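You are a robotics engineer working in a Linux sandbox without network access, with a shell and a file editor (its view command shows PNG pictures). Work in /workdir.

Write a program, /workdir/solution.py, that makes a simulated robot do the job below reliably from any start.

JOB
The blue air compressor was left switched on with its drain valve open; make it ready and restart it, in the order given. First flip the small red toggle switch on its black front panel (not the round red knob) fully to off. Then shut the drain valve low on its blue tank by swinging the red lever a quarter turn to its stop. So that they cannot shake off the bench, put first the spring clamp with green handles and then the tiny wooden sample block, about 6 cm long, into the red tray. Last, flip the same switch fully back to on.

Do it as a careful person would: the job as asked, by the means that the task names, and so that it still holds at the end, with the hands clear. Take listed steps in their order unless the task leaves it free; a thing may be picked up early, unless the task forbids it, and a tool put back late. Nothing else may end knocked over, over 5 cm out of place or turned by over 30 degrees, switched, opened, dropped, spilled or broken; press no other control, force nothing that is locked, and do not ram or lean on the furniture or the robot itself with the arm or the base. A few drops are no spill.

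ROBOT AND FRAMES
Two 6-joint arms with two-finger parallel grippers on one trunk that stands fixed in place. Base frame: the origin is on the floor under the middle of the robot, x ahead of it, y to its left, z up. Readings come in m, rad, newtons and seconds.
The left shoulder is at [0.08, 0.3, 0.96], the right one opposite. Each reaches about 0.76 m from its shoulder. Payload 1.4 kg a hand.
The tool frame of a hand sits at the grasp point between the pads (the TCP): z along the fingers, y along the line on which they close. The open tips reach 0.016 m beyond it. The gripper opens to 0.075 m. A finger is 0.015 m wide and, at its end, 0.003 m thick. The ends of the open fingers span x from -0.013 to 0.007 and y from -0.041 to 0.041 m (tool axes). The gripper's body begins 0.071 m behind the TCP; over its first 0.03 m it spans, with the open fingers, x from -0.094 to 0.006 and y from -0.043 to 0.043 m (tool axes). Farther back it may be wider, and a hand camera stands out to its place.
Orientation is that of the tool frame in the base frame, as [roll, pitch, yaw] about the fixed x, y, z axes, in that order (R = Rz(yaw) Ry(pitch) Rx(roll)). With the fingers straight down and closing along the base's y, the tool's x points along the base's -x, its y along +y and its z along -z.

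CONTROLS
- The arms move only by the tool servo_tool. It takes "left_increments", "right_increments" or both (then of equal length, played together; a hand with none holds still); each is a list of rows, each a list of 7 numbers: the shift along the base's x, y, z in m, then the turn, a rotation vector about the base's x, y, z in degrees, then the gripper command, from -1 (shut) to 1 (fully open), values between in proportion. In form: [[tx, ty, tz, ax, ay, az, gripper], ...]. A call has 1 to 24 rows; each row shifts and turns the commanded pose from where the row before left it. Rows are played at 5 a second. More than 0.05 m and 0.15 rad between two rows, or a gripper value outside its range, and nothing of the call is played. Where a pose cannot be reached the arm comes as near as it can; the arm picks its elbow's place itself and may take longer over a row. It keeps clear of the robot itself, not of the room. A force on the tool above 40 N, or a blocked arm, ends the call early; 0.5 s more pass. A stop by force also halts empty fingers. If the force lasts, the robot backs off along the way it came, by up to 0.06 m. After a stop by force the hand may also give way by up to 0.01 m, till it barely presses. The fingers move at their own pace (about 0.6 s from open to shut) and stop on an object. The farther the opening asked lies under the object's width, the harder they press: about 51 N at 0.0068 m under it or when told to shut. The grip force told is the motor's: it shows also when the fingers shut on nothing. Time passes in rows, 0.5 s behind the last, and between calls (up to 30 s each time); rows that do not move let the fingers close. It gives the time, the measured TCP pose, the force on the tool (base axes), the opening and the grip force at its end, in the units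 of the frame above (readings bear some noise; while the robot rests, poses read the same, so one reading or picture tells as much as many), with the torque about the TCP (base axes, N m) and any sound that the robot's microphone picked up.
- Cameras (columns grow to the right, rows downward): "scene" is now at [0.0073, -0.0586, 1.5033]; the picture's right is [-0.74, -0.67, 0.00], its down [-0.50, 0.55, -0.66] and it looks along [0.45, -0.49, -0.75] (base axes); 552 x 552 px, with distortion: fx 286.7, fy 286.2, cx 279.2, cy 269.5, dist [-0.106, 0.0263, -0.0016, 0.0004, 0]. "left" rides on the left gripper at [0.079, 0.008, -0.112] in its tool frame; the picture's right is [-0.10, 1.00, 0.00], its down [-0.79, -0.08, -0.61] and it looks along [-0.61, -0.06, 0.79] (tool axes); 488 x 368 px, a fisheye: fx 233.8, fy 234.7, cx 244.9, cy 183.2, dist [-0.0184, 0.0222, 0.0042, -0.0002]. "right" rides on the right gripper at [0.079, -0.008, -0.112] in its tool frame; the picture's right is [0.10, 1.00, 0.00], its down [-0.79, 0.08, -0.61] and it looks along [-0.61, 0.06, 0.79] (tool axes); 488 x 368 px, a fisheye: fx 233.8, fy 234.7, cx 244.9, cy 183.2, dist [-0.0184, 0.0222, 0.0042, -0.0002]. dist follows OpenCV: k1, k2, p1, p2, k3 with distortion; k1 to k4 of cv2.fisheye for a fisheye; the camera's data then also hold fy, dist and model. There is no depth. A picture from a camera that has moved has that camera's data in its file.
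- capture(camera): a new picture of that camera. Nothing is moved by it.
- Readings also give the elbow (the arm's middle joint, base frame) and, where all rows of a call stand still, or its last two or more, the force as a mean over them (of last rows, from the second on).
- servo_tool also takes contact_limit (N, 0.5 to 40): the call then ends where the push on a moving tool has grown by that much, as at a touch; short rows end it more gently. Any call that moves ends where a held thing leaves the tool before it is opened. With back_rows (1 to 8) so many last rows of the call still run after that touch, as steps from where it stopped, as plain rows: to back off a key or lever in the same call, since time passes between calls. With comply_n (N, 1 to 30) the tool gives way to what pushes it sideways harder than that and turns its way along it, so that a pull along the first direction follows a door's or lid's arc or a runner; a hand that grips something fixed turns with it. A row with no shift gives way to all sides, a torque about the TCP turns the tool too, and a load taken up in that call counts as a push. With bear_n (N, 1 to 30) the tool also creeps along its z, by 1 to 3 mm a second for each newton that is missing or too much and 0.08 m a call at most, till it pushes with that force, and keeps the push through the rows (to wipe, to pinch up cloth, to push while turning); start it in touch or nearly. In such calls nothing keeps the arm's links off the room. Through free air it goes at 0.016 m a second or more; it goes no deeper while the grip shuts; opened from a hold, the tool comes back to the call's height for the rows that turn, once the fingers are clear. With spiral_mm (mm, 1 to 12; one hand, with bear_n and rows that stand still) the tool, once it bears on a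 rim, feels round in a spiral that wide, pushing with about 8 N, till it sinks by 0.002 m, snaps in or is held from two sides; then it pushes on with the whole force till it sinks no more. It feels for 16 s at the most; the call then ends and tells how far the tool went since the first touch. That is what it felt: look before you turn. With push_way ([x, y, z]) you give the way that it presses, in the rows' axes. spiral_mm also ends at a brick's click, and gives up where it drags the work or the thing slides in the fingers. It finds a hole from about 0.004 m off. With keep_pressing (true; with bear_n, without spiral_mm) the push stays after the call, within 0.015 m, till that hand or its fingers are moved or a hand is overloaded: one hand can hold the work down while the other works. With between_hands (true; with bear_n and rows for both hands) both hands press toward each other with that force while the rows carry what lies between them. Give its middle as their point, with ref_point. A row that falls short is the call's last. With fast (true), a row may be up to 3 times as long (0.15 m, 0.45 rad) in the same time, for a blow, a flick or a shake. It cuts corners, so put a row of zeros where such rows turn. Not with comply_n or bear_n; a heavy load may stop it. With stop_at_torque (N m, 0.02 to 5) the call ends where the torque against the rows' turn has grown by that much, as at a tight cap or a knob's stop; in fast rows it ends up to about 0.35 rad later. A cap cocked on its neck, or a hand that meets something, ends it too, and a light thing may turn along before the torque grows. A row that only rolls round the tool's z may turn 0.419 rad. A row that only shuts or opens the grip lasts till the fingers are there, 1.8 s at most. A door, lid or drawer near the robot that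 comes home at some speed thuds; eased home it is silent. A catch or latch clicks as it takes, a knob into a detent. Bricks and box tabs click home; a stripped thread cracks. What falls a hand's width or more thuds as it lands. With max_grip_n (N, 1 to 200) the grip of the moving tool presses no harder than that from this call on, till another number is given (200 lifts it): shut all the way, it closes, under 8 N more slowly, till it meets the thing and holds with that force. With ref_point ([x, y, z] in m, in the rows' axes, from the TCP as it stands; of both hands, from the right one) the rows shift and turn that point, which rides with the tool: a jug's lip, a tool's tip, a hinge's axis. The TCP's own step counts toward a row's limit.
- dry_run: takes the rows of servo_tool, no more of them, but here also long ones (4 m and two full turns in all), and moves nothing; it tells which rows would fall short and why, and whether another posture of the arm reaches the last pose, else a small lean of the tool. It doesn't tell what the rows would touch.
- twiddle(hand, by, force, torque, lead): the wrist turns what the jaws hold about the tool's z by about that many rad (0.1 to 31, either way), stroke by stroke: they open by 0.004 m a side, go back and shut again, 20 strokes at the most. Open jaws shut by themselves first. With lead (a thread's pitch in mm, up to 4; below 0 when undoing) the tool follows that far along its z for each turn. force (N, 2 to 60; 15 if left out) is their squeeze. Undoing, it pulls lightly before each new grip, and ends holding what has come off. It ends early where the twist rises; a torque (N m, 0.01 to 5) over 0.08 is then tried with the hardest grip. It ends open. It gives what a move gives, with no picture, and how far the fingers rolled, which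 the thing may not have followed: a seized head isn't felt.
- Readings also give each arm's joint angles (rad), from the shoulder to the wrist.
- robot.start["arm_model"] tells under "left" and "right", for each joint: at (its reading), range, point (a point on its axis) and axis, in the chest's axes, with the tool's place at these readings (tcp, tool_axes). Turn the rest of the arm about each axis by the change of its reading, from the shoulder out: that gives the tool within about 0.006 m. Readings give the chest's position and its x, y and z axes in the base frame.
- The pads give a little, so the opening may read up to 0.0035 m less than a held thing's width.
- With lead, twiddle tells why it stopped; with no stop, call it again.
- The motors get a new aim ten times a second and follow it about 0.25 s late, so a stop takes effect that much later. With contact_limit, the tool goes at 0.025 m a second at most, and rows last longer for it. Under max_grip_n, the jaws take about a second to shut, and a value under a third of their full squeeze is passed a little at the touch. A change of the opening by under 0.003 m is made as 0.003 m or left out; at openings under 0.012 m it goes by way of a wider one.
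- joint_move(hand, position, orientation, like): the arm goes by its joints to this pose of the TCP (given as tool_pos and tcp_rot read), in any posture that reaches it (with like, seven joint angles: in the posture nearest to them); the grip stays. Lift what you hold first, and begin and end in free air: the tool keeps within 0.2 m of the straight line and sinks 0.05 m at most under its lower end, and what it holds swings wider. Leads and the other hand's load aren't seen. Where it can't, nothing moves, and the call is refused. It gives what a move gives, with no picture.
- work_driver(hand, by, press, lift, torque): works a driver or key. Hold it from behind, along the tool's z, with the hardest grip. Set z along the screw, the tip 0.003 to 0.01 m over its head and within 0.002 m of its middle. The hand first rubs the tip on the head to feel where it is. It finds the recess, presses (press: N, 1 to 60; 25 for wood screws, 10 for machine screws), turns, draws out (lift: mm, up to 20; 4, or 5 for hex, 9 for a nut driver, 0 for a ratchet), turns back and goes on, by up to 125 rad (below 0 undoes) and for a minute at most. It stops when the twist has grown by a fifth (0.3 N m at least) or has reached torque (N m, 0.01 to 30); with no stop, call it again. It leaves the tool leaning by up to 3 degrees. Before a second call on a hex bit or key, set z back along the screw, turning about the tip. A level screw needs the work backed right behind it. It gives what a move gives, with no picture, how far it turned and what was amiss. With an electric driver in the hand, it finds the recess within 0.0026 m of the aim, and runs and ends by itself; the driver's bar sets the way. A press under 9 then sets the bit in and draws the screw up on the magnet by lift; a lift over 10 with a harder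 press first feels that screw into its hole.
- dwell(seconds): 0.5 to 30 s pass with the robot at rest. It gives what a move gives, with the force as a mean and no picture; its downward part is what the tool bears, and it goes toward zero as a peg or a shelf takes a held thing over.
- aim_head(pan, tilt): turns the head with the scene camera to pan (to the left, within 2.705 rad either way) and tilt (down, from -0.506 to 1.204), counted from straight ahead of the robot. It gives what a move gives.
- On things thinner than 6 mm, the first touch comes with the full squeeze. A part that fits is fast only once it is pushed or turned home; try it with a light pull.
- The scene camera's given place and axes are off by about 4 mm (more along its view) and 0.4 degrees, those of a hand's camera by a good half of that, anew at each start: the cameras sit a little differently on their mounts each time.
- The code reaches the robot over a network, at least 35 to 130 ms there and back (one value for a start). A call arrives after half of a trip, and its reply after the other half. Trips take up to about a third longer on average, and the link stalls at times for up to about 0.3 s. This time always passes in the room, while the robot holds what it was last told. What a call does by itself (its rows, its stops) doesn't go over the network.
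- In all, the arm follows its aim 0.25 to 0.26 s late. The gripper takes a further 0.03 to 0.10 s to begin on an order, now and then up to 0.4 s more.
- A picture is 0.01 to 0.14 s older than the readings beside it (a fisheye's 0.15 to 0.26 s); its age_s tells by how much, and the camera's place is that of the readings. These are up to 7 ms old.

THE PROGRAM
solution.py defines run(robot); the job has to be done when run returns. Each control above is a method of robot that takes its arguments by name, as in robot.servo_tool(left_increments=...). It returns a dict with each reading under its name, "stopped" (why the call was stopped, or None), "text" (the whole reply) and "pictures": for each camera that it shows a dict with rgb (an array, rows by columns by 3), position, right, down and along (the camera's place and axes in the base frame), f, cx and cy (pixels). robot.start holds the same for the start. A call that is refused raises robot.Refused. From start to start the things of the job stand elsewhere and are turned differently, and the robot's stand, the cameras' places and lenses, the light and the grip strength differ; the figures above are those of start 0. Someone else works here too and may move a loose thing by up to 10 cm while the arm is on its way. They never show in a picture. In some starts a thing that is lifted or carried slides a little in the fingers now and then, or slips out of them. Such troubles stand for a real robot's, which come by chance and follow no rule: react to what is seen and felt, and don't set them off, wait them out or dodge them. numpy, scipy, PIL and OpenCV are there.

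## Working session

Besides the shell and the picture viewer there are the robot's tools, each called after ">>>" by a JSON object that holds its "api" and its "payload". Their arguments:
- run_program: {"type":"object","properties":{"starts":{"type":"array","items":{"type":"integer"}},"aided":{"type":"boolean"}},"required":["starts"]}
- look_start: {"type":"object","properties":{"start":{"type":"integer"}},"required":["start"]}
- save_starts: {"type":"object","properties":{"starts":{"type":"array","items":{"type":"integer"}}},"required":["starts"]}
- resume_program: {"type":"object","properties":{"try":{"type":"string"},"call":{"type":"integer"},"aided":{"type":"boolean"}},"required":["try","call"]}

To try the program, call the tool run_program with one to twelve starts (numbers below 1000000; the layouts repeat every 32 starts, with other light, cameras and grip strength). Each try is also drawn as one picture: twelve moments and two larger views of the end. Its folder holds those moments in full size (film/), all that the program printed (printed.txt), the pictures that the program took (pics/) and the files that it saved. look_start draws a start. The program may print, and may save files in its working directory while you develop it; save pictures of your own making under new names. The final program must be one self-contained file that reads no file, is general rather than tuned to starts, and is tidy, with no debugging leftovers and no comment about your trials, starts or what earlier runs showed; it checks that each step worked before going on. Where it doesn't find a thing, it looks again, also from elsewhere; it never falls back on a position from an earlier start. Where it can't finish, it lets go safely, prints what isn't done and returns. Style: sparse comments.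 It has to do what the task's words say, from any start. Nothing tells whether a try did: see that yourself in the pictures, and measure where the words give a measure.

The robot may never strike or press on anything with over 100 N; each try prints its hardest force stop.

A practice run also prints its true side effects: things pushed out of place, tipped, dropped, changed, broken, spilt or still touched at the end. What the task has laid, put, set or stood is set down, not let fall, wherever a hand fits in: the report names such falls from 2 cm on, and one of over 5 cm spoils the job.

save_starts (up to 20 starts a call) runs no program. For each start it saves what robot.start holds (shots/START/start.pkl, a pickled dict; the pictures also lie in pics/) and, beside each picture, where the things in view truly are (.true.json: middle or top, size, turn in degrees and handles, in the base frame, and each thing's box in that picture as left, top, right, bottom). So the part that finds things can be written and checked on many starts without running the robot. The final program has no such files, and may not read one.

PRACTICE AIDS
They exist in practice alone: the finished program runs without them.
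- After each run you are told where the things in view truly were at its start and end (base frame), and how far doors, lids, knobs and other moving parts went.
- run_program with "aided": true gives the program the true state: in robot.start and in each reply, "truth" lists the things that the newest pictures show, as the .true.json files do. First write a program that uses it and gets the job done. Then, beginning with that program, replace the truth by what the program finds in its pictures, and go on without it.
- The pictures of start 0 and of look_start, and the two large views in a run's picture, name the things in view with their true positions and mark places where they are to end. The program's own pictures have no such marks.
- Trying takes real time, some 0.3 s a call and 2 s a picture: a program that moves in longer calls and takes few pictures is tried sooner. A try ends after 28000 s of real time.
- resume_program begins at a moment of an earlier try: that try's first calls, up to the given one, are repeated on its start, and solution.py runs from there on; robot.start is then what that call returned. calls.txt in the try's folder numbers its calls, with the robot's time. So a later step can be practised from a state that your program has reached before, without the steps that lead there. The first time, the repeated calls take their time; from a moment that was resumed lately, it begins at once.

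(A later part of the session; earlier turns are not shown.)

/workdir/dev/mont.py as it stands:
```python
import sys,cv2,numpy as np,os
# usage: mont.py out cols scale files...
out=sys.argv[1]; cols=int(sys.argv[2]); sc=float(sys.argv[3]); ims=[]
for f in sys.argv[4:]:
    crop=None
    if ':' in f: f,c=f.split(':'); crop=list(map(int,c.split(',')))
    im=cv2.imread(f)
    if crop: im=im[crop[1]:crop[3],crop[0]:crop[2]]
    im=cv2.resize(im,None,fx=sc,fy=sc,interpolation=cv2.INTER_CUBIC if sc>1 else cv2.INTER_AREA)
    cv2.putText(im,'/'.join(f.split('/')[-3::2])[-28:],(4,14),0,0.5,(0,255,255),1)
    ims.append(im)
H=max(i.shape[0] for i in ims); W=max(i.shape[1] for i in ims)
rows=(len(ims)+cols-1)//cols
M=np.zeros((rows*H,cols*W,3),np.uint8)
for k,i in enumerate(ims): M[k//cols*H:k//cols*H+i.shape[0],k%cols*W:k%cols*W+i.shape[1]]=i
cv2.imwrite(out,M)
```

>>> {"api": "run_program", "payload": {"starts": [1124,1125,1126,1127,1128,1129,1130,1131,1132,1133,1134,1135]}}

```text
start 1124: the program ran to its end; ended at 300 s after 176 calls; force stops 0; side effects: none; picture: runs/056_start1124/film.png
truly, at the start (base frame, m): compressor switch middle [0.731, 0.08, 1.064], turned to 24.0 degrees (shut -24.0, open 24.0); tank drain valve middle [0.737, 0.11, 0.951], turned to 90.0 degrees (shut 0.0, open 90.0); spring clamp middle [0.484, 0.176, 0.89], turned -139.0 degrees; reject tray middle [0.558, -0.045, 0.91], turned 90.0 degrees; oak sample middle [0.402, -0.033, 0.889], turned -143.0 degrees; nailer safety nose middle [0.44, -0.192, 0.906], slid to -0.0 (shut 0.0, open 0.006); spring clamp handle middle [0.451, 0.2, 0.89], turned to -0.0 degrees (shut 0.0, open 38.0); nailer trigger middle [0.494, -0.315, 0.906], slid to -0.0 (shut 0.0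, open 0.006); brad nailer middle [0.537, -0.295, 0.906], turned 90.0 degrees; newel block middle [0.53, 0.4, 0.924], turned -10.0 degrees; nailer magazine middle [0.56, -0.201, 0.904], slid to 0.0 (shut 0.0, open 0.11); pulls drawer middle [0.564, -0.123, 0.761], slid to 0.0 (shut 0.0, open 0.328); nailer magazine catch middle [0.625, -0.186, 0.906], turned to -0.0 degrees (shut 0.0, open 14.0); hinges drawer middle [0.564, 0.493, 0.761], slid to 0.0 (shut 0.0, open 0.328); niche back middle [0.43, -0.65, 0.886], turned -93.0 degrees
truly, at the end (base frame, m): compressor switch middle [0.731, 0.08, 1.064], turned to 24.0 degrees (shut -24.0, open 24.0); tank drain valve middle [0.738, 0.09, 0.931], turned to -0.0 degrees (shut 0.0, open 90.0); spring clamp middle [0.61, -0.03, 0.894], turned -89.0 degrees; reject tray middle [0.559, -0.04, 0.91], turned 89.0 degrees; oak sample middle [0.528, -0.082, 0.893], turned -91.0 degrees; vise jaw middle [0.32, 0.7, 0.955], slid to 0.0493 (shut 0.0, open 0.1); vise screw middle [0.251, 0.668, 0.888], turned to 3547.5 degrees (shut 0.0, open 7200.0); brad nailer middle [0.537, -0.295, 0.906], turned 90.0 degrees; nailer trigger middle [0.494, -0.315, 0.906], slid to -0.0 (shut 0.0, open 0.006); niche back middle [0.43, -0.65, 0.886], turned -93.0 degrees; newel block middle [0.53, 0.4, 0.924], turned -10.0 degrees; nailer safety nose middle [0.44, -0.192, 0.906], slid to -0.0 (shut 0.0, open 0.006); staple gun lever middle [0.631, -0.704, 1.004], turned to -0.0 degrees (shut 0.0, open 24.0); nailer magazine middle [0.56, -0.201, 0.904], slid to 0.0 (shut 0.0, open 0.11)
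truly, parts that move: compressor switch turns from -24 (shut) to 24 (open) degrees: 24 at the start, -24 to 24 on the way, 24 at the end; tank drain valve turns from 0 (shut) to 90 (open) degrees: 90 at the start, -0 to 90 on the way, -0 at the end; nailer safety nose slides from 0 (shut) to 6 (open) mm: -0 at the start, -0 to -0 on the way, -0 at the end; spring clamp handle turns from 0 (shut) to 38 (open) degrees: -0 at the start, -0 to -0 on the way, -0 at the end; nailer trigger slides from 0 (shut) to 6 (open) mm: -0 at the start, -0 to -0 on the way, -0 at the end; nailer magazine slides from 0 (shut) to 110 (open) mm: 0 at the start, 0 to 0 on the way, 0 at the end; pulls drawer slides from 0 (shut) to 328 (open) mm: 0 at the start, 0 to 0 on the way, 0 at the end; nailer magazine catch turns from 0 (shut) to 14 (open) degrees: -0 at the start, -0 to -0 on the way, -0 at the end
Done: switch off
Done: drain valve shut
Done: clamp into the tray
Done: block into the tray
Done: switch on

start 1125: the program ran to its end; ended at 438 s after 242 calls; force stops 0; side effects: none; picture: runs/056_start1125/film.png
truly, at the start (base frame, m): compressor switch middle [0.731, 0.13, 1.064], turned to 24.0 degrees (shut -24.0, open 24.0); tank drain valve middle [0.737, 0.16, 0.951], turned to 90.0 degrees (shut 0.0, open 90.0); spring clamp middle [0.371, 0.266, 0.89], turned -64.0 degrees; reject tray middle [0.558, 0.005, 0.91], turned 90.0 degrees; oak sample middle [0.576, 0.171, 0.889], turned 133.0 degrees; spring clamp handle middle [0.339, 0.241, 0.89], turned to -0.0 degrees (shut 0.0, open 38.0); nailer trigger middle [0.494, -0.265, 0.906], slid to -0.0 (shut 0.0, open 0.006); brad nailer middle [0.537, -0.245, 0.906], turned 90.0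 degrees; nailer safety nose middle [0.44, -0.142, 0.906], slid to -0.0 (shut 0.0, open 0.006); newel block middle [0.53, 0.45, 0.924], turned -10.0 degrees; nailer magazine middle [0.56, -0.151, 0.904], slid to 0.0 (shut 0.0, open 0.11); niche back middle [0.43, -0.6, 0.886], turned -93.0 degrees; hinges drawer middle [0.564, 0.543, 0.761], slid to 0.0 (shut 0.0, open 0.328); nailer magazine catch middle [0.625, -0.136, 0.906], turned to -0.0 degrees (shut 0.0, open 14.0); pulls drawer middle [0.564, -0.073, 0.761], slid to 0.0 (shut 0.0, open 0.328)
truly, at the end (base frame, m): compressor switch middle [0.731, 0.13, 1.064], turned to 24.0 degrees (shut -24.0, open 24.0); tank drain valve middle [0.738, 0.14, 0.931], turned to -0.0 degrees (shut 0.0, open 90.0); spring clamp middle [0.599, 0.022, 0.894], turned -76.0 degrees; reject tray middle [0.558, 0.005, 0.91], turned 90.0 degrees; oak sample middle [0.518, -0.04, 0.893], turned -91.0 degrees; vise jaw middle [0.32, 0.75, 0.955], slid to 0.0493 (shut 0.0, open 0.1); vise screw middle [0.251, 0.718, 0.888], turned to 3547.5 degrees (shut 0.0, open 7200.0); niche back middle [0.43, -0.6, 0.886], turned -93.0 degrees; brad nailer middle [0.537, -0.245, 0.906], turned 90.0 degrees; nailer trigger middle [0.494, -0.265, 0.906], slid to -0.0 (shut 0.0, open 0.006); staple gun lever middle [0.631, -0.654, 1.004], turned to -0.0 degrees (shut 0.0, open 24.0); newel block middle [0.53, 0.45, 0.924], turned -10.0 degrees; nailer safety nose middle [0.44, -0.142, 0.906], slid to -0.0 (shut 0.0, open 0.006); staple gun middle [0.63, -0.658, 0.927], turned -100.0 degrees; nailer magazine middle [0.56, -0.151, 0.904], slid to 0.0 (shut 0.0, open 0.11)
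truly, parts that move: compressor switch turns from -24 (shut) to 24 (open) degrees: 24 at the start, -24 to 24 on the way, 24 at the end; tank drain valve turns from 0 (shut) to 90 (open) degrees: 90 at the start, -0 to 90 on the way, -0 at the end; spring clamp handle turns from 0 (shut) to 38 (open) degrees: -0 at the start, -0 to -0 on the way, -0 at the end; nailer trigger slides from 0 (shut) to 6 (open) mm: -0 at the start, -0 to -0 on the way, -0 at the end; nailer safety nose slides from 0 (shut) to 6 (open) mm: -0 at the start, -0 to -0 on the way, -0 at the end; nailer magazine slides from 0 (shut) to 110 (open) mm: 0 at the start, 0 to 0 on the way, 0 at the end; hinges drawer slides from 0 (shut) to 328 (open) mm: 0 at the start, 0 to 0 on the way, 0 at the end; nailer magazine catch turns from 0 (shut) to 14 (open) degrees: -0 at the start, -0 to -0 on the way, -0 at the end
Done: switch off
Done: drain valve shut
Done: clamp into the tray
Done: block into the tray
Done: switch on

start 1126: the program ran to its end; ended at 329 s after 190 calls; force stops 0; side effects: none; picture: runs/056_start1126/film.png
truly, at the start (base frame, m): compressor switch middle [0.681, 0.08, 1.064], turned to 24.0 degrees (shut -24.0, open 24.0); tank drain valve middle [0.687, 0.11, 0.951], turned to 90.0 degrees (shut 0.0, open 90.0); spring clamp middle [0.528, 0.253, 0.89], turned -39.0 degrees; reject tray middle [0.508, -0.045, 0.91], turned 90.0 degrees; oak sample middle [0.38, -0.048, 0.889], turned 57.0 degrees; newel block middle [0.48, 0.4, 0.924], turned -10.0 degrees; spring clamp handle middle [0.51, 0.217, 0.89], turned to -0.0 degrees (shut 0.0, open 38.0); niche back middle [0.38, -0.65, 0.886], turned -93.0 degrees; nailer trigger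 middle [0.444, -0.315, 0.906], slid to -0.0 (shut 0.0, open 0.006); brad nailer middle [0.487, -0.295, 0.906], turned 90.0 degrees; nailer safety nose middle [0.39, -0.192, 0.906], slid to -0.0 (shut 0.0, open 0.006); safety valve ring middle [0.675, 0.27, 1.058], slid to -0.0 (shut 0.0, open 0.008); hinges drawer middle [0.514, 0.493, 0.761], slid to 0.0 (shut 0.0, open 0.328); nailer magazine middle [0.51, -0.201, 0.904], slid to 0.0 (shut 0.0, open 0.11); air regulator knob middle [0.685, 0.17, 1.058], turned to 45.0 degrees (shut -90.0, open 90.0); vise screw middle [0.201, 0.668, 0.888], turned to 3547.5 degrees (shut 0.0, open 7200.0)
truly, at the end (base frame, m): compressor switch middle [0.681, 0.08, 1.064], turned to 24.0 degrees (shut -24.0, open 24.0); tank drain valve middle [0.688, 0.09, 0.931], turned to -0.0 degrees (shut 0.0, open 90.0); spring clamp middle [0.556, -0.024, 0.894], turned -76.0 degrees; reject tray middle [0.51, -0.044, 0.91], turned 90.0 degrees; oak sample middle [0.475, -0.059, 0.893], turned 105.0 degrees; vise jaw middle [0.27, 0.7, 0.955], slid to 0.0493 (shut 0.0, open 0.1); brad nailer middle [0.487, -0.295, 0.906], turned 90.0 degrees; nailer trigger middle [0.444, -0.315, 0.906], slid to -0.0 (shut 0.0, open 0.006); vise screw middle [0.201, 0.668, 0.888], turned to 3547.5 degrees (shut 0.0, open 7200.0); newel block middle [0.48, 0.4, 0.924], turned -10.0 degrees; nailer safety nose middle [0.39, -0.192, 0.906], slid to -0.0 (shut 0.0, open 0.006); nailer magazine middle [0.51, -0.201, 0.904], slid to 0.0 (shut 0.0, open 0.11); niche back middle [0.38, -0.65, 0.886], turned -93.0 degrees; staple gun lever middle [0.581, -0.704, 1.004], turned to -0.0 degrees (shut 0.0, open 24.0); nailer magazine catch middle [0.575, -0.186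, 0.906], turned to -0.0 degrees (shut 0.0, open 14.0); staple gun middle [0.58, -0.708, 0.927], turned -100.0 degrees
truly, parts that move: compressor switch turns from -24 (shut) to 24 (open) degrees: 24 at the start, -24 to 24 on the way, 24 at the end; tank drain valve turns from 0 (shut) to 90 (open) degrees: 90 at the start, -0 to 90 on the way, -0 at the end; spring clamp handle turns from 0 (shut) to 38 (open) degrees: -0 at the start, -0 to -0 on the way, -0 at the end; nailer trigger slides from 0 (shut) to 6 (open) mm: -0 at the start, -0 to -0 on the way, -0 at the end; nailer safety nose slides from 0 (shut) to 6 (open) mm: -0 at the start, -0 to -0 on the way, -0 at the end; safety valve ring slides from 0 (shut) to 8 (open) mm: -0 at the start, -0 to -0 on the way, -0 at the end; hinges drawer slides from 0 (shut) to 328 (open) mm: 0 at the start, 0 to 0 on the way, 0 at the end; nailer magazine slides from 0 (shut) to 110 (open) mm: 0 at the start, 0 to 0 on the way, 0 at the end
Done: switch off
Done: drain valve shut
Done: clamp into the tray
Done: block into the tray
Done: switch on

start 1127: the program ran to its end; ended at 357 s after 204 calls; force stops 0; side effects: none; picture: runs/056_start1127/film.png
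truly, at the start (base frame, m): compressor switch middle [0.637, 0.609, 1.064], turned to 24.0 degrees (shut -24.0, open 24.0); tank drain valve middle [0.621, 0.634, 0.951], turned to 90.0 degrees (shut 0.0, open 90.0); spring clamp middle [0.385, 0.482, 0.89], turned 44.0 degrees; reject tray middle [0.603, 0.398, 0.91], turned 135.0 degrees; oak sample middle [0.468, 0.252, 0.889], turned 141.0 degrees; spring clamp handle middle [0.419, 0.459, 0.89], turned to -0.0 degrees (shut 0.0, open 38.0); nailer safety nose middle [0.624, 0.211, 0.906], slid to -0.0 (shut 0.0, open 0.006); pulls drawer middle [0.662, 0.347, 0.761], slid to 0.0 (shut 0.0, open 0.328); newel block middle [0.269, 0.693, 0.924], turned 35.0 degrees; nailer magazine middle [0.714, 0.289, 0.904], slid to 0.0 (shut 0.0, open 0.11)
truly, at the end (base frame, m): compressor switch middle [0.637, 0.609, 1.064], turned to 24.0 degrees (shut -24.0, open 24.0); tank drain valve middle [0.634, 0.621, 0.931], turned to -0.0 degrees (shut 0.0, open 90.0); spring clamp middle [0.598, 0.383, 0.894], turned 120.0 degrees; reject tray middle [0.603, 0.398, 0.91], turned 135.0 degrees; oak sample middle [0.541, 0.396, 0.893], turned 135.0 degrees; vise jaw middle [-0.092, 0.757, 0.955], slid to 0.0493 (shut 0.0, open 0.1); newel block middle [0.269, 0.693, 0.924], turned 35.0 degrees; vise screw middle [-0.118, 0.685, 0.888], turned to 3547.5 degrees (shut 0.0, open 7200.0)
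truly, parts that move: compressor switch turns from -24 (shut) to 24 (open) degrees: 24 at the start, -24 to 24 on the way, 24 at the end; tank drain valve turns from 0 (shut) to 90 (open) degrees: 90 at the start, -0 to 90 on the way, -0 at the end; spring clamp handle turns from 0 (shut) to 38 (open) degrees: -0 at the start, -0 to -0 on the way, -0 at the end; nailer safety nose slides from 0 (shut) to 6 (open) mm: -0 at the start, -0 to -0 on the way, -0 at the end; pulls drawer slides from 0 (shut) to 328 (open) mm: 0 at the start, 0 to 0 on the way, 0 at the end; nailer magazine slides from 0 (shut) to 110 (open) mm: 0 at the start, 0 to 0 on the way, 0 at the end; air regulator knob turns from -90 (shut) to 90 (open) degrees: 45 at the start, 45 to 45 on the way, 45 at the end; vise jaw slides from 0 (shut) to 100 (open) mm: 49.3 at the start, 49.3 to 49.3 on the way, 49.3 at the end
Done: switch off
Done: drain valve shut
Trying again: the clamp slipped
Done: clamp into the tray
Done: block into the tray
Done: switch on

start 1128: the program ran to its end; ended at 388 s after 229 calls; force stops 0; side effects: none; picture: runs/056_start1128/film.png
truly, at the start (base frame, m): compressor switch middle [0.731, -0.02, 1.064], turned to 24.0 degrees (shut -24.0, open 24.0); tank drain valve middle [0.737, 0.01, 0.951], turned to 90.0 degrees (shut 0.0, open 90.0); spring clamp middle [0.508, 0.181, 0.89], turned -52.0 degrees; reject tray middle [0.558, -0.145, 0.91], turned 90.0 degrees; oak sample middle [0.391, -0.085, 0.889], turned -102.0 degrees; nailer safety nose middle [0.44, -0.292, 0.906], slid to -0.0 (shut 0.0, open 0.006); nailer trigger middle [0.494, -0.415, 0.906], slid to -0.0 (shut 0.0, open 0.006); brad nailer middle [0.537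, -0.395, 0.906], turned 90.0 degrees; newel block middle [0.53, 0.3, 0.924], turned -10.0 degrees; spring clamp handle middle [0.482, 0.149, 0.89], turned to -0.0 degrees (shut 0.0, open 38.0); nailer magazine middle [0.56, -0.301, 0.904], slid to 0.0 (shut 0.0, open 0.11); vise screw middle [0.251, 0.568, 0.888], turned to 3547.5 degrees (shut 0.0, open 7200.0); pulls drawer middle [0.564, -0.223, 0.761], slid to 0.0 (shut 0.0, open 0.328); hinges drawer middle [0.564, 0.393, 0.761], slid to 0.0 (shut 0.0, open 0.328); vise jaw middle [0.32, 0.6, 0.955], slid to 0.0493 (shut 0.0, open 0.1)
truly, at the end (base frame, m): compressor switch middle [0.731, -0.02, 1.064], turned to 24.0 degrees (shut -24.0, open 24.0); tank drain valve middle [0.738, -0.01, 0.931], turned to -0.0 degrees (shut 0.0, open 90.0); spring clamp middle [0.606, -0.15, 0.894], turned -90.0 degrees; reject tray middle [0.558, -0.144, 0.91], turned 90.0 degrees; oak sample middle [0.511, -0.191, 0.893], turned -91.0 degrees; vise jaw middle [0.32, 0.6, 0.955], slid to 0.0493 (shut 0.0, open 0.1); vise screw middle [0.251, 0.568, 0.888], turned to 3547.5 degrees (shut 0.0, open 7200.0); nailer trigger middle [0.494, -0.415, 0.906], slid to -0.0 (shut 0.0, open 0.006); brad nailer middle [0.537, -0.395, 0.906], turned 90.0 degrees; nailer safety nose middle [0.44, -0.292, 0.906], slid to -0.0 (shut 0.0, open 0.006); nailer magazine middle [0.56, -0.301, 0.904], slid to 0.0 (shut 0.0, open 0.11); newel block middle [0.53, 0.3, 0.924], turned -10.0 degrees; niche back middle [0.43, -0.75, 0.886], turned -93.0 degrees; nailer magazine catch middle [0.625, -0.286, 0.906], turned to -0.0 degrees (shut 0.0, open 14.0)
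truly, parts that move: compressor switch turns from -24 (shut) to 24 (open) degrees: 24 at the start, -24 to 24 on the way, 24 at the end; tank drain valve turns from 0 (shut) to 90 (open) degrees: 90 at the start, -0 to 90 on the way, -0 at the end; nailer safety nose slides from 0 (shut) to 6 (open) mm: -0 at the start, -0 to -0 on the way, -0 at the end; nailer trigger slides from 0 (shut) to 6 (open) mm: -0 at the start, -0 to -0 on the way, -0 at the end; spring clamp handle turns from 0 (shut) to 38 (open) degrees: -0 at the start, -0 to -0 on the way, -0 at the end; nailer magazine slides from 0 (shut) to 110 (open) mm: 0 at the start, 0 to 0 on the way, 0 at the end; vise screw turns from 0 (shut) to 7200 (open) degrees: 3547.5 at the start, 3547.5 to 3547.5 on the way, 3547.5 at the end; pulls drawer slides from 0 (shut) to 328 (open) mm: 0 at the start, 0 to 0 on the way, 0 at the end
Done: switch off
Done: drain valve shut
Done: clamp into the tray
Done: block into the tray
Done: switch on

start 1129: the program ran to its end; ended at 460 s after 227 calls; force stops 0; side effects: none; picture: runs/056_start1129/film.png
truly, at the start (base frame, m): compressor switch middle [0.731, -0.07, 1.064], turned to 24.0 degrees (shut -24.0, open 24.0); tank drain valve middle [0.737, -0.04, 0.951], turned to 90.0 degrees (shut 0.0, open 90.0); spring clamp middle [0.495, 0.056, 0.89], turned -124.0 degrees; reject tray middle [0.558, -0.195, 0.91], turned 90.0 degrees; oak sample middle [0.361, -0.164, 0.889], turned -140.0 degrees; vise screw middle [0.251, 0.518, 0.888], turned to 3547.5 degrees (shut 0.0, open 7200.0); newel block middle [0.53, 0.25, 0.924], turned -10.0 degrees; brad nailer middle [0.537, -0.445, 0.906], turned 90.0 degrees; nailer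 magazine middle [0.56, -0.351, 0.904], slid to 0.0 (shut 0.0, open 0.11); vise jaw middle [0.32, 0.55, 0.955], slid to 0.0493 (shut 0.0, open 0.1); spring clamp handle middle [0.458, 0.071, 0.89], turned to -0.0 degrees (shut 0.0, open 38.0); pulls drawer middle [0.564, -0.273, 0.761], slid to 0.0 (shut 0.0, open 0.328); hinges drawer middle [0.564, 0.343, 0.761], slid to 0.0 (shut 0.0, open 0.328)
truly, at the end (base frame, m): compressor switch middle [0.731, -0.07, 1.064], turned to 24.0 degrees (shut -24.0, open 24.0); tank drain valve middle [0.738, -0.06, 0.931], turned to -0.0 degrees (shut 0.0, open 90.0); spring clamp middle [0.605, -0.193, 0.894], turned -90.0 degrees; reject tray middle [0.558, -0.193, 0.91], turned 90.0 degrees; oak sample middle [0.514, -0.231, 0.893], turned 90.0 degrees; vise screw middle [0.251, 0.518, 0.888], turned to 3547.5 degrees (shut 0.0, open 7200.0); nailer trigger middle [0.494, -0.465, 0.906], slid to -0.0 (shut 0.0, open 0.006); brad nailer middle [0.537, -0.445, 0.906], turned 90.0 degrees; nailer safety nose middle [0.44, -0.342, 0.906], slid to -0.0 (shut 0.0, open 0.006); nailer magazine middle [0.56, -0.351, 0.904], slid to 0.0 (shut 0.0, open 0.11); newel block middle [0.53, 0.25, 0.924], turned -10.0 degrees; niche back middle [0.43, -0.8, 0.886], turned -93.0 degrees; nailer magazine catch middle [0.625, -0.336, 0.906], turned to -0.0 degrees (shut 0.0, open 14.0)
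truly, parts that move: compressor switch turns from -24 (shut) to 24 (open) degrees: 24 at the start, -24 to 24 on the way, 24 at the end; tank drain valve turns from 0 (shut) to 90 (open) degrees: 90 at the start, -0 to 90 on the way, -0 at the end; vise screw turns from 0 (shut) to 7200 (open) degrees: 3547.5 at the start, 3547.5 to 3547.5 on the way, 3547.5 at the end; nailer magazine slides from 0 (shut) to 110 (open) mm: 0 at the start, 0 to 0 on the way, 0 at the end; vise jaw slides from 0 (shut) to 100 (open) mm: 49.3 at the start, 49.3 to 49.3 on the way, 49.3 at the end; spring clamp handle turns from 0 (shut) to 38 (open) degrees: -0 at the start, -0 to -0 on the way, -0 at the end; pulls drawer slides from 0 (shut) to 328 (open) mm: 0 at the start, 0 to 0 on the way, 0 at the end; hinges drawer slides from 0 (shut) to 328 (open) mm: 0 at the start, 0 to 0 on the way, 0 at the end
Done: switch off
Done: drain valve shut
Done: clamp into the tray
Done: block into the tray
Done: switch on

start 1130: the program ran to its end; ended at 336 s after 192 calls; force stops 0; side effects: none; picture: runs/056_start1130/film.png
truly, at the start (base frame, m): tank drain valve middle [0.634, -0.621, 0.951], turned to 90.0 degrees (shut 0.0, open 90.0); spring clamp middle [0.476, -0.359, 0.89], turned 40.0 degrees; reject tray middle [0.398, -0.603, 0.91], turned 45.0 degrees; oak sample middle [0.304, -0.508, 0.889], turned 171.0 degrees; spring clamp handle middle [0.508, -0.384, 0.89], turned to -0.0 degrees (shut 0.0, open 38.0); vise screw middle [0.685, 0.118, 0.888], turned to 3547.5 degrees (shut 0.0, open 7200.0); pulls drawer middle [0.347, -0.662, 0.761], slid to 0.0 (shut 0.0, open 0.328); newel block middle [0.693, -0.269, 0.924], turned -55.0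 degrees; nailer magazine middle [0.289, -0.714, 0.904], slid to 0.0 (shut 0.0, open 0.11); vise jaw middle [0.757, 0.092, 0.955], slid to 0.0493 (shut 0.0, open 0.1)
truly, at the end (base frame, m): tank drain valve middle [0.621, -0.634, 0.931], turned to -0.0 degrees (shut 0.0, open 90.0); spring clamp middle [0.445, -0.618, 0.894], turned -121.0 degrees; reject tray middle [0.395, -0.602, 0.91], turned 45.0 degrees; oak sample middle [0.334, -0.634, 0.893], turned 45.0 degrees; nailer trigger middle [0.162, -0.749, 0.906], slid to -0.0 (shut 0.0, open 0.006); brad nailer middle [0.206, -0.765, 0.906], turned 45.0 degrees; nailer safety nose middle [0.211, -0.624, 0.906], slid to -0.0 (shut 0.0, open 0.006); nailer magazine middle [0.289, -0.714, 0.904], slid to 0.0 (shut 0.0, open 0.11); nailer magazine catch middle [0.345, -0.751, 0.906], turned to -0.0 degrees (shut 0.0, open 14.0); vise screw middle [0.685, 0.118, 0.888], turned to 3547.5 degrees (shut 0.0, open 7200.0); spring clamp handle middle [0.407, -0.605, 0.894], turned to -0.0 degrees (shut 0.0, open 38.0); vise jaw middle [0.757, 0.092, 0.955], slid to 0.0493 (shut 0.0, open 0.1)
truly, parts that move: tank drain valve turns from 0 (shut) to 90 (open) degrees: 90 at the start, -0 to 90 on the way, -0 at the end; spring clamp handle turns from 0 (shut) to 38 (open) degrees: -0 at the start, -0 to -0 on the way, -0 at the end; vise screw turns from 0 (shut) to 7200 (open) degrees: 3547.5 at the start, 3547.5 to 3547.5 on the way, 3547.5 at the end; pulls drawer slides from 0 (shut) to 328 (open) mm: 0 at the start, 0 to 0 on the way, 0 at the end; nailer magazine slides from 0 (shut) to 110 (open) mm: 0 at the start, 0 to 0 on the way, 0 at the end; vise jaw slides from 0 (shut) to 100 (open) mm: 49.3 at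 the start, 49.3 to 49.3 on the way, 49.3 at the end; air regulator knob turns from -90 (shut) to 90 (open) degrees: 45 at the start, 45 to 45 on the way, 45 at the end; safety valve ring slides from 0 (shut) to 8 (open) mm: -0 at the start, -0 to -0 on the way, -0 at the end
Done: switch off
Done: drain valve shut
Done: clamp into the tray
Done: block into the tray
Done: switch on

start 1131: the program ran to its end; ended at 334 s after 192 calls; force stops 0; side effects: none; picture: runs/056_start1131/film.png
truly, at the start (base frame, m): compressor switch middle [0.731, 0.13, 1.064], turned to 24.0 degrees (shut -24.0, open 24.0); tank drain valve middle [0.737, 0.16, 0.951], turned to 90.0 degrees (shut 0.0, open 90.0); spring clamp middle [0.395, 0.287, 0.89], turned 54.0 degrees; reject tray middle [0.558, 0.005, 0.91], turned 90.0 degrees; oak sample middle [0.4, 0.099, 0.889], turned 125.0 degrees; spring clamp handle middle [0.432, 0.271, 0.89], turned to -0.0 degrees (shut 0.0, open 38.0); nailer trigger middle [0.494, -0.265, 0.906], slid to -0.0 (shut 0.0, open 0.006); brad nailer middle [0.537, -0.245, 0.906], turned 90.0 degrees; nailer safety nose middle [0.44, -0.142, 0.906], slid to -0.0 (shut 0.0, open 0.006); newel block middle [0.53, 0.45, 0.924], turned -10.0 degrees; nailer magazine middle [0.56, -0.151, 0.904], slid to 0.0 (shut 0.0, open 0.11); niche back middle [0.43, -0.6, 0.886], turned -93.0 degrees; nailer magazine catch middle [0.625, -0.136, 0.906], turned to -0.0 degrees (shut 0.0, open 14.0); pulls drawer middle [0.564, -0.073, 0.761], slid to 0.0 (shut 0.0, open 0.328); hinges drawer middle [0.564, 0.543, 0.761], slid to 0.0 (shut 0.0, open 0.328)
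truly, at the end (base frame, m): compressor switch middle [0.731, 0.13, 1.064], turned to 24.0 degrees (shut -24.0, open 24.0); tank drain valve middle [0.738, 0.14, 0.931], turned to -0.0 degrees (shut 0.0, open 90.0); spring clamp middle [0.587, 0.027, 0.894], turned -76.0 degrees; reject tray middle [0.557, 0.003, 0.91], turned 90.0 degrees; oak sample middle [0.51, -0.049, 0.893], turned 89.0 degrees; vise jaw middle [0.32, 0.75, 0.955], slid to 0.0493 (shut 0.0, open 0.1); vise screw middle [0.251, 0.718, 0.888], turned to 3547.5 degrees (shut 0.0, open 7200.0); niche back middle [0.43, -0.6, 0.886], turned -93.0 degrees; brad nailer middle [0.537, -0.245, 0.906], turned 90.0 degrees; nailer trigger middle [0.494, -0.265, 0.906], slid to -0.0 (shut 0.0, open 0.006); staple gun lever middle [0.631, -0.654, 1.004], turned to -0.0 degrees (shut 0.0, open 24.0); newel block middle [0.53, 0.45, 0.924], turned -10.0 degrees; nailer safety nose middle [0.44, -0.142, 0.906], slid to -0.0 (shut 0.0, open 0.006); staple gun middle [0.63, -0.658, 0.927], turned -100.0 degrees; nailer magazine middle [0.56, -0.151, 0.904], slid to 0.0 (shut 0.0, open 0.11)
truly, parts that move: compressor switch turns from -24 (shut) to 24 (open) degrees: 24 at the start, -24 to 24 on the way, 24 at the end; tank drain valve turns from 0 (shut) to 90 (open) degrees: 90 at the start, -0 to 90 on the way, -0 at the end; spring clamp handle turns from 0 (shut) to 38 (open) degrees: -0 at the start, -0 to -0 on the way, -0 at the end; nailer trigger slides from 0 (shut) to 6 (open) mm: -0 at the start, -0 to -0 on the way, -0 at the end; nailer safety nose slides from 0 (shut) to 6 (open) mm: -0 at the start, -0 to -0 on the way, -0 at the end; nailer magazine slides from 0 (shut) to 110 (open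) mm: 0 at the start, 0 to 0 on the way, 0 at the end; nailer magazine catch turns from 0 (shut) to 14 (open) degrees: -0 at the start, -0 to -0 on the way, -0 at the end; pulls drawer slides from 0 (shut) to 328 (open) mm: 0 at the start, 0 to 0 on the way, 0 at the end
Done: switch off
Done: drain valve shut
Done: clamp into the tray
Done: block into the tray
Done: switch on

start 1132: the program ran to its end; ended at 324 s after 181 calls; force stops 0; side effects: none; picture: runs/056_start1132/film.png
truly, at the start (base frame, m): compressor switch middle [0.637, 0.609, 1.064], turned to 24.0 degrees (shut -24.0, open 24.0); tank drain valve middle [0.621, 0.634, 0.951], turned to 90.0 degrees (shut 0.0, open 90.0); spring clamp middle [0.301, 0.554, 0.89], turned -138.0 degrees; reject tray middle [0.603, 0.398, 0.91], turned 135.0 degrees; nailer safety nose middle [0.624, 0.211, 0.906], slid to -0.0 (shut 0.0, open 0.006); pulls drawer middle [0.662, 0.347, 0.761], slid to 0.0 (shut 0.0, open 0.328); newel block middle [0.269, 0.693, 0.924], turned 35.0 degrees; nailer magazine middle [0.714, 0.289, 0.904], slid to 0.0 (shut 0.0, open 0.11)
truly, at the end (base frame, m): compressor switch middle [0.637, 0.609, 1.064], turned to 24.0 degrees (shut -24.0, open 24.0); tank drain valve middle [0.634, 0.621, 0.931], turned to -0.0 degrees (shut 0.0, open 90.0); spring clamp middle [0.595, 0.361, 0.894], turned 164.0 degrees; reject tray middle [0.603, 0.398, 0.91], turned 135.0 degrees; oak sample middle [0.587, 0.456, 0.893], turned 165.0 degrees; vise jaw middle [-0.092, 0.757, 0.955], slid to 0.0493 (shut 0.0, open 0.1); vise screw middle [-0.118, 0.685, 0.888], turned to 3547.5 degrees (shut 0.0, open 7200.0); newel block middle [0.269, 0.693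, 0.924], turned 35.0 degrees
truly, parts that move: compressor switch turns from -24 (shut) to 24 (open) degrees: 24 at the start, -24 to 24 on the way, 24 at the end; tank drain valve turns from 0 (shut) to 90 (open) degrees: 90 at the start, -0 to 90 on the way, -0 at the end; nailer safety nose slides from 0 (shut) to 6 (open) mm: -0 at the start, -0 to -0 on the way, -0 at the end; pulls drawer slides from 0 (shut) to 328 (open) mm: 0 at the start, 0 to 0 on the way, 0 at the end; nailer magazine slides from 0 (shut) to 110 (open) mm: 0 at the start, 0 to 0 on the way, 0 at the end; air regulator knob turns from -90 (shut) to 90 (open) degrees: 45 at the start, 45 to 45 on the way, 45 at the end; vise jaw slides from 0 (shut) to 100 (open) mm: 49.3 at the start, 49.3 to 49.3 on the way, 49.3 at the end; vise screw turns from 0 (shut) to 7200 (open) degrees: 3547.5 at the start, 3547.5 to 3547.5 on the way, 3547.5 at the end
Done: switch off
Done: drain valve shut
Done: clamp into the tray
Done: block into the tray
Done: switch on

start 1133: the program ran to its end; ended at 410 s after 210 calls; force stops 0; side effects: none; picture: runs/056_start1133/film.png
truly, at the start (base frame, m): compressor switch middle [0.731, -0.07, 1.064], turned to 24.0 degrees (shut -24.0, open 24.0); tank drain valve middle [0.737, -0.04, 0.951], turned to 90.0 degrees (shut 0.0, open 90.0); spring clamp middle [0.39, 0.114, 0.89], turned 62.0 degrees; reject tray middle [0.558, -0.195, 0.91], turned 90.0 degrees; oak sample middle [0.434, -0.184, 0.889], turned 71.0 degrees; vise screw middle [0.251, 0.518, 0.888], turned to 3547.5 degrees (shut 0.0, open 7200.0); spring clamp handle middle [0.429, 0.102, 0.89], turned to -0.0 degrees (shut 0.0, open 38.0); newel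 block middle [0.53, 0.25, 0.924], turned -10.0 degrees; brad nailer middle [0.537, -0.445, 0.906], turned 90.0 degrees; nailer magazine middle [0.56, -0.351, 0.904], slid to 0.0 (shut 0.0, open 0.11); vise jaw middle [0.32, 0.55, 0.955], slid to 0.0493 (shut 0.0, open 0.1); pulls drawer middle [0.564, -0.273, 0.761], slid to 0.0 (shut 0.0, open 0.328); hinges drawer middle [0.564, 0.343, 0.761], slid to 0.0 (shut 0.0, open 0.328)
truly, at the end (base frame, m): compressor switch middle [0.731, -0.07, 1.064], turned to 24.0 degrees (shut -24.0, open 24.0); tank drain valve middle [0.737, -0.059, 0.931], turned to -0.0 degrees (shut 0.0, open 90.0); spring clamp middle [0.549, -0.192, 0.894], turned 75.0 degrees; reject tray middle [0.563, -0.193, 0.91], turned 89.0 degrees; oak sample middle [0.519, -0.137, 0.893], turned 89.0 degrees; vise jaw middle [0.32, 0.55, 0.955], slid to 0.0493 (shut 0.0, open 0.1); nailer trigger middle [0.494, -0.465, 0.906], slid to -0.0 (shut 0.0, open 0.006); brad nailer middle [0.537, -0.445, 0.906], turned 90.0 degrees; vise screw middle [0.251, 0.518, 0.888], turned to 3547.5 degrees (shut 0.0, open 7200.0); nailer safety nose middle [0.44, -0.342, 0.906], slid to -0.0 (shut 0.0, open 0.006); nailer magazine middle [0.56, -0.351, 0.904], slid to 0.0 (shut 0.0, open 0.11); nailer magazine catch middle [0.625, -0.336, 0.906], turned to -0.0 degrees (shut 0.0, open 14.0); newel block middle [0.53, 0.25, 0.924], turned -10.0 degrees; niche back middle [0.43, -0.8, 0.886], turned -93.0 degrees
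truly, parts that move: compressor switch turns from -24 (shut) to 24 (open) degrees: 24 at the start, -24 to 24 on the way, 24 at the end; tank drain valve turns from 0 (shut) to 90 (open) degrees: 90 at the start, -0 to 90 on the way, -0 at the end; vise screw turns from 0 (shut) to 7200 (open) degrees: 3547.5 at the start, 3547.5 to 3547.5 on the way, 3547.5 at the end; spring clamp handle turns from 0 (shut) to 38 (open) degrees: -0 at the start, -0 to -0 on the way, -0 at the end; nailer magazine slides from 0 (shut) to 110 (open) mm: 0 at the start, 0 to 0 on the way, 0 at the end; vise jaw slides from 0 (shut) to 100 (open) mm: 49.3 at the start, 49.3 to 49.3 on the way, 49.3 at the end; pulls drawer slides from 0 (shut) to 328 (open) mm: 0 at the start, 0 to 0 on the way, 0 at the end; hinges drawer slides from 0 (shut) to 328 (open) mm: 0 at the start, 0 to 0 on the way, 0 at the end
Done: switch off
Done: drain valve shut
Done: clamp into the tray
Trying again: the fingers missed the block
Done: block into the tray
Done: switch on

start 1134: the program ran to its end; ended at 333 s after 205 calls; force stops 0; side effects: none; picture: runs/056_start1134/film.png
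truly, at the start (base frame, m): compressor switch middle [0.731, -0.02, 1.064], turned to 24.0 degrees (shut -24.0, open 24.0); tank drain valve middle [0.737, 0.01, 0.951], turned to 90.0 degrees (shut 0.0, open 90.0); spring clamp middle [0.491, 0.13, 0.89], turned 14.0 degrees; reject tray middle [0.558, -0.145, 0.91], turned 90.0 degrees; oak sample middle [0.392, 0.046, 0.889], turned -131.0 degrees; nailer safety nose middle [0.44, -0.292, 0.906], slid to -0.0 (shut 0.0, open 0.006); nailer trigger middle [0.494, -0.415, 0.906], slid to -0.0 (shut 0.0, open 0.006); brad nailer middle [0.537, -0.395, 0.906], turned 90.0 degrees; newel block middle [0.53, 0.3, 0.924], turned -10.0 degrees; nailer magazine middle [0.56, -0.301, 0.904], slid to 0.0 (shut 0.0, open 0.11); vise screw middle [0.251, 0.568, 0.888], turned to 3547.5 degrees (shut 0.0, open 7200.0); spring clamp handle middle [0.509, 0.093, 0.89], turned to -0.0 degrees (shut 0.0, open 38.0); pulls drawer middle [0.564, -0.223, 0.761], slid to 0.0 (shut 0.0, open 0.328); hinges drawer middle [0.564, 0.393, 0.761], slid to 0.0 (shut 0.0, open 0.328); vise jaw middle [0.32, 0.6, 0.955], slid to 0.0493 (shut 0.0, open 0.1)
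truly, at the end (base frame, m): compressor switch middle [0.731, -0.02, 1.064], turned to 24.0 degrees (shut -24.0, open 24.0); tank drain valve middle [0.738, -0.01, 0.931], turned to -0.0 degrees (shut 0.0, open 90.0); spring clamp middle [0.597, -0.124, 0.894], turned -61.0 degrees; reject tray middle [0.558, -0.145, 0.91], turned 90.0 degrees; oak sample middle [0.525, -0.206, 0.893], turned 180.0 degrees; vise jaw middle [0.32, 0.6, 0.955], slid to 0.0493 (shut 0.0, open 0.1); nailer trigger middle [0.494, -0.415, 0.906], slid to -0.0 (shut 0.0, open 0.006); brad nailer middle [0.537, -0.395, 0.906], turned 90.0 degrees; vise screw middle [0.251, 0.568, 0.888], turned to 3547.5 degrees (shut 0.0, open 7200.0); nailer safety nose middle [0.44, -0.292, 0.906], slid to -0.0 (shut 0.0, open 0.006); nailer magazine middle [0.56, -0.301, 0.904], slid to 0.0 (shut 0.0, open 0.11); newel block middle [0.53, 0.3, 0.924], turned -10.0 degrees; niche back middle [0.43, -0.75, 0.886], turned -93.0 degrees; nailer magazine catch middle [0.625, -0.286, 0.906], turned to -0.0 degrees (shut 0.0, open 14.0)
truly, parts that move: compressor switch turns from -24 (shut) to 24 (open) degrees: 24 at the start, -24 to 24 on the way, 24 at the end; tank drain valve turns from 0 (shut) to 90 (open) degrees: 90 at the start, -0 to 90 on the way, -0 at the end; nailer safety nose slides from 0 (shut) to 6 (open) mm: -0 at the start, -0 to -0 on the way, -0 at the end; nailer trigger slides from 0 (shut) to 6 (open) mm: -0 at the start, -0 to -0 on the way, -0 at the end; nailer magazine slides from 0 (shut) to 110 (open) mm: 0 at the start, 0 to 0 on the way, 0 at the end; vise screw turns from 0 (shut) to 7200 (open) degrees: 3547.5 at the start, 3547.5 to 3547.5 on the way, 3547.5 at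 the end; spring clamp handle turns from 0 (shut) to 38 (open) degrees: -0 at the start, -0 to -0 on the way, -0 at the end; pulls drawer slides from 0 (shut) to 328 (open) mm: 0 at the start, 0 to 0 on the way, 0 at the end
Done: switch off
Done: drain valve shut
Done: clamp into the tray
Done: block into the tray
Done: switch on

start 1135: the program ran to its end; ended at 315 s after 181 calls; force stops 0; side effects: none; picture: runs/056_start1135/film.png
truly, at the start (base frame, m): compressor switch middle [0.731, -0.02, 1.064], turned to 24.0 degrees (shut -24.0, open 24.0); tank drain valve middle [0.737, 0.01, 0.951], turned to 90.0 degrees (shut 0.0, open 90.0); spring clamp middle [0.47, 0.168, 0.89], turned -112.0 degrees; reject tray middle [0.558, -0.145, 0.91], turned 90.0 degrees; oak sample middle [0.385, -0.052, 0.889], turned -27.0 degrees; nailer safety nose middle [0.44, -0.292, 0.906], slid to -0.0 (shut 0.0, open 0.006); spring clamp handle middle [0.43, 0.175, 0.89], turned to -0.0 degrees (shut 0.0, open 38.0); newel block middle [0.53, 0.3, 0.924], turned -10.0 degrees; brad nailer middle [0.537, -0.395, 0.906], turned 90.0 degrees; nailer magazine middle [0.56, -0.301, 0.904], slid to 0.0 (shut 0.0, open 0.11); pulls drawer middle [0.564, -0.223, 0.761], slid to 0.0 (shut 0.0, open 0.328); hinges drawer middle [0.564, 0.393, 0.761], slid to 0.0 (shut 0.0, open 0.328); nailer magazine catch middle [0.625, -0.286, 0.906], turned to -0.0 degrees (shut 0.0, open 14.0)
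truly, at the end (base frame, m): compressor switch middle [0.731, -0.02, 1.064], turned to 24.0 degrees (shut -24.0, open 24.0); tank drain valve middle [0.738, -0.01, 0.931], turned to -0.0 degrees (shut 0.0, open 90.0); spring clamp middle [0.602, -0.139, 0.894], turned -78.0 degrees; reject tray middle [0.555, -0.145, 0.91], turned 89.0 degrees; oak sample middle [0.524, -0.21, 0.893], turned 89.0 degrees; vise jaw middle [0.32, 0.6, 0.955], slid to 0.0493 (shut 0.0, open 0.1); nailer trigger middle [0.494, -0.415, 0.906], slid to -0.0 (shut 0.0, open 0.006); brad nailer middle [0.537, -0.395, 0.906], turned 90.0 degrees; vise screw middle [0.251, 0.568, 0.888], turned to 3547.5 degrees (shut 0.0, open 7200.0); nailer safety nose middle [0.44, -0.292, 0.906], slid to -0.0 (shut 0.0, open 0.006); nailer magazine middle [0.56, -0.301, 0.904], slid to 0.0 (shut 0.0, open 0.11); newel block middle [0.53, 0.3, 0.924], turned -10.0 degrees; niche back middle [0.43, -0.75, 0.886], turned -93.0 degrees; nailer magazine catch middle [0.625, -0.286, 0.906], turned to -0.0 degrees (shut 0.0, open 14.0)
truly, parts that move: compressor switch turns from -24 (shut) to 24 (open) degrees: 24 at the start, -24 to 24 on the way, 24 at the end; tank drain valve turns from 0 (shut) to 90 (open) degrees: 90 at the start, -0 to 90 on the way, -0 at the end; nailer safety nose slides from 0 (shut) to 6 (open) mm: -0 at the start, -0 to -0 on the way, -0 at the end; spring clamp handle turns from 0 (shut) to 38 (open) degrees: -0 at the start, -0 to -0 on the way, -0 at the end; nailer magazine slides from 0 (shut) to 110 (open) mm: 0 at the start, 0 to 0 on the way, 0 at the end; pulls drawer slides from 0 (shut) to 328 (open) mm: 0 at the start, 0 to 0 on the way, 0 at the end; hinges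 drawer slides from 0 (shut) to 328 (open) mm: 0 at the start, 0 to 0 on the way, 0 at the end; nailer magazine catch turns from 0 (shut) to 14 (open) degrees: -0 at the start, -0 to -0 on the way, -0 at the end
Done: switch off
Done: drain valve shut
Done: clamp into the tray
Done: block into the tray
Done: switch on
```

```bash
cd /workdir; cmp solution.py dev/final_v5.py && echo same; grep -n "trace\|snap(\|# dev\|truth\|open(\|pickle" solution.py; P=runs/056_start1130/pics; L=($(ls $P | grep png | grep -v 'scene\|^000' | sort -n)); n=${#L[@]}; echo ${L[@]}; C=100,20,440,260; python dev/mont.py /tmp/m1.png 4 1.0 $P/${L[0]}:$C $P/${L[2]}:$C $P/${L[$((n-3))]}:$C $P/${L[$((n-1))]}:$C
```

```text
same
015_right.png 018_right.png 038_right.png 042_right.png 045_right.png 068_right.png 072_right.png 075_right.png 095_right.png 099_right.png 103_right.png 118_right.png 128_right.png 132_right.png 146_right.png 159_right.png 167_right.png 171_right.png 184_right.png 186_right.png 196_right.png 201_right.png 204_right.png 222_right.png
```

View /tmp/m1.png

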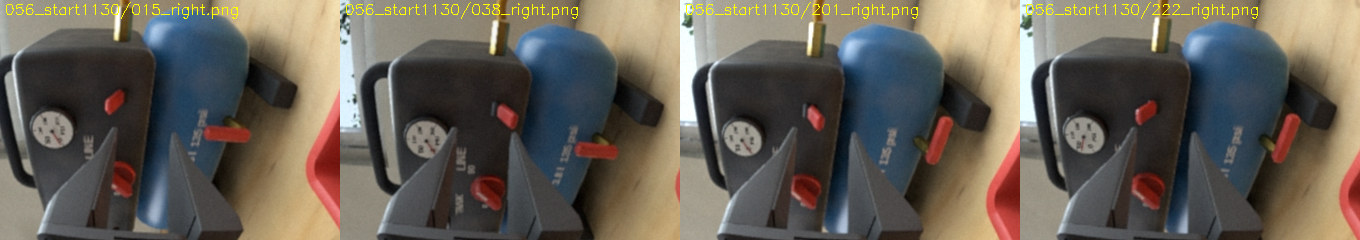

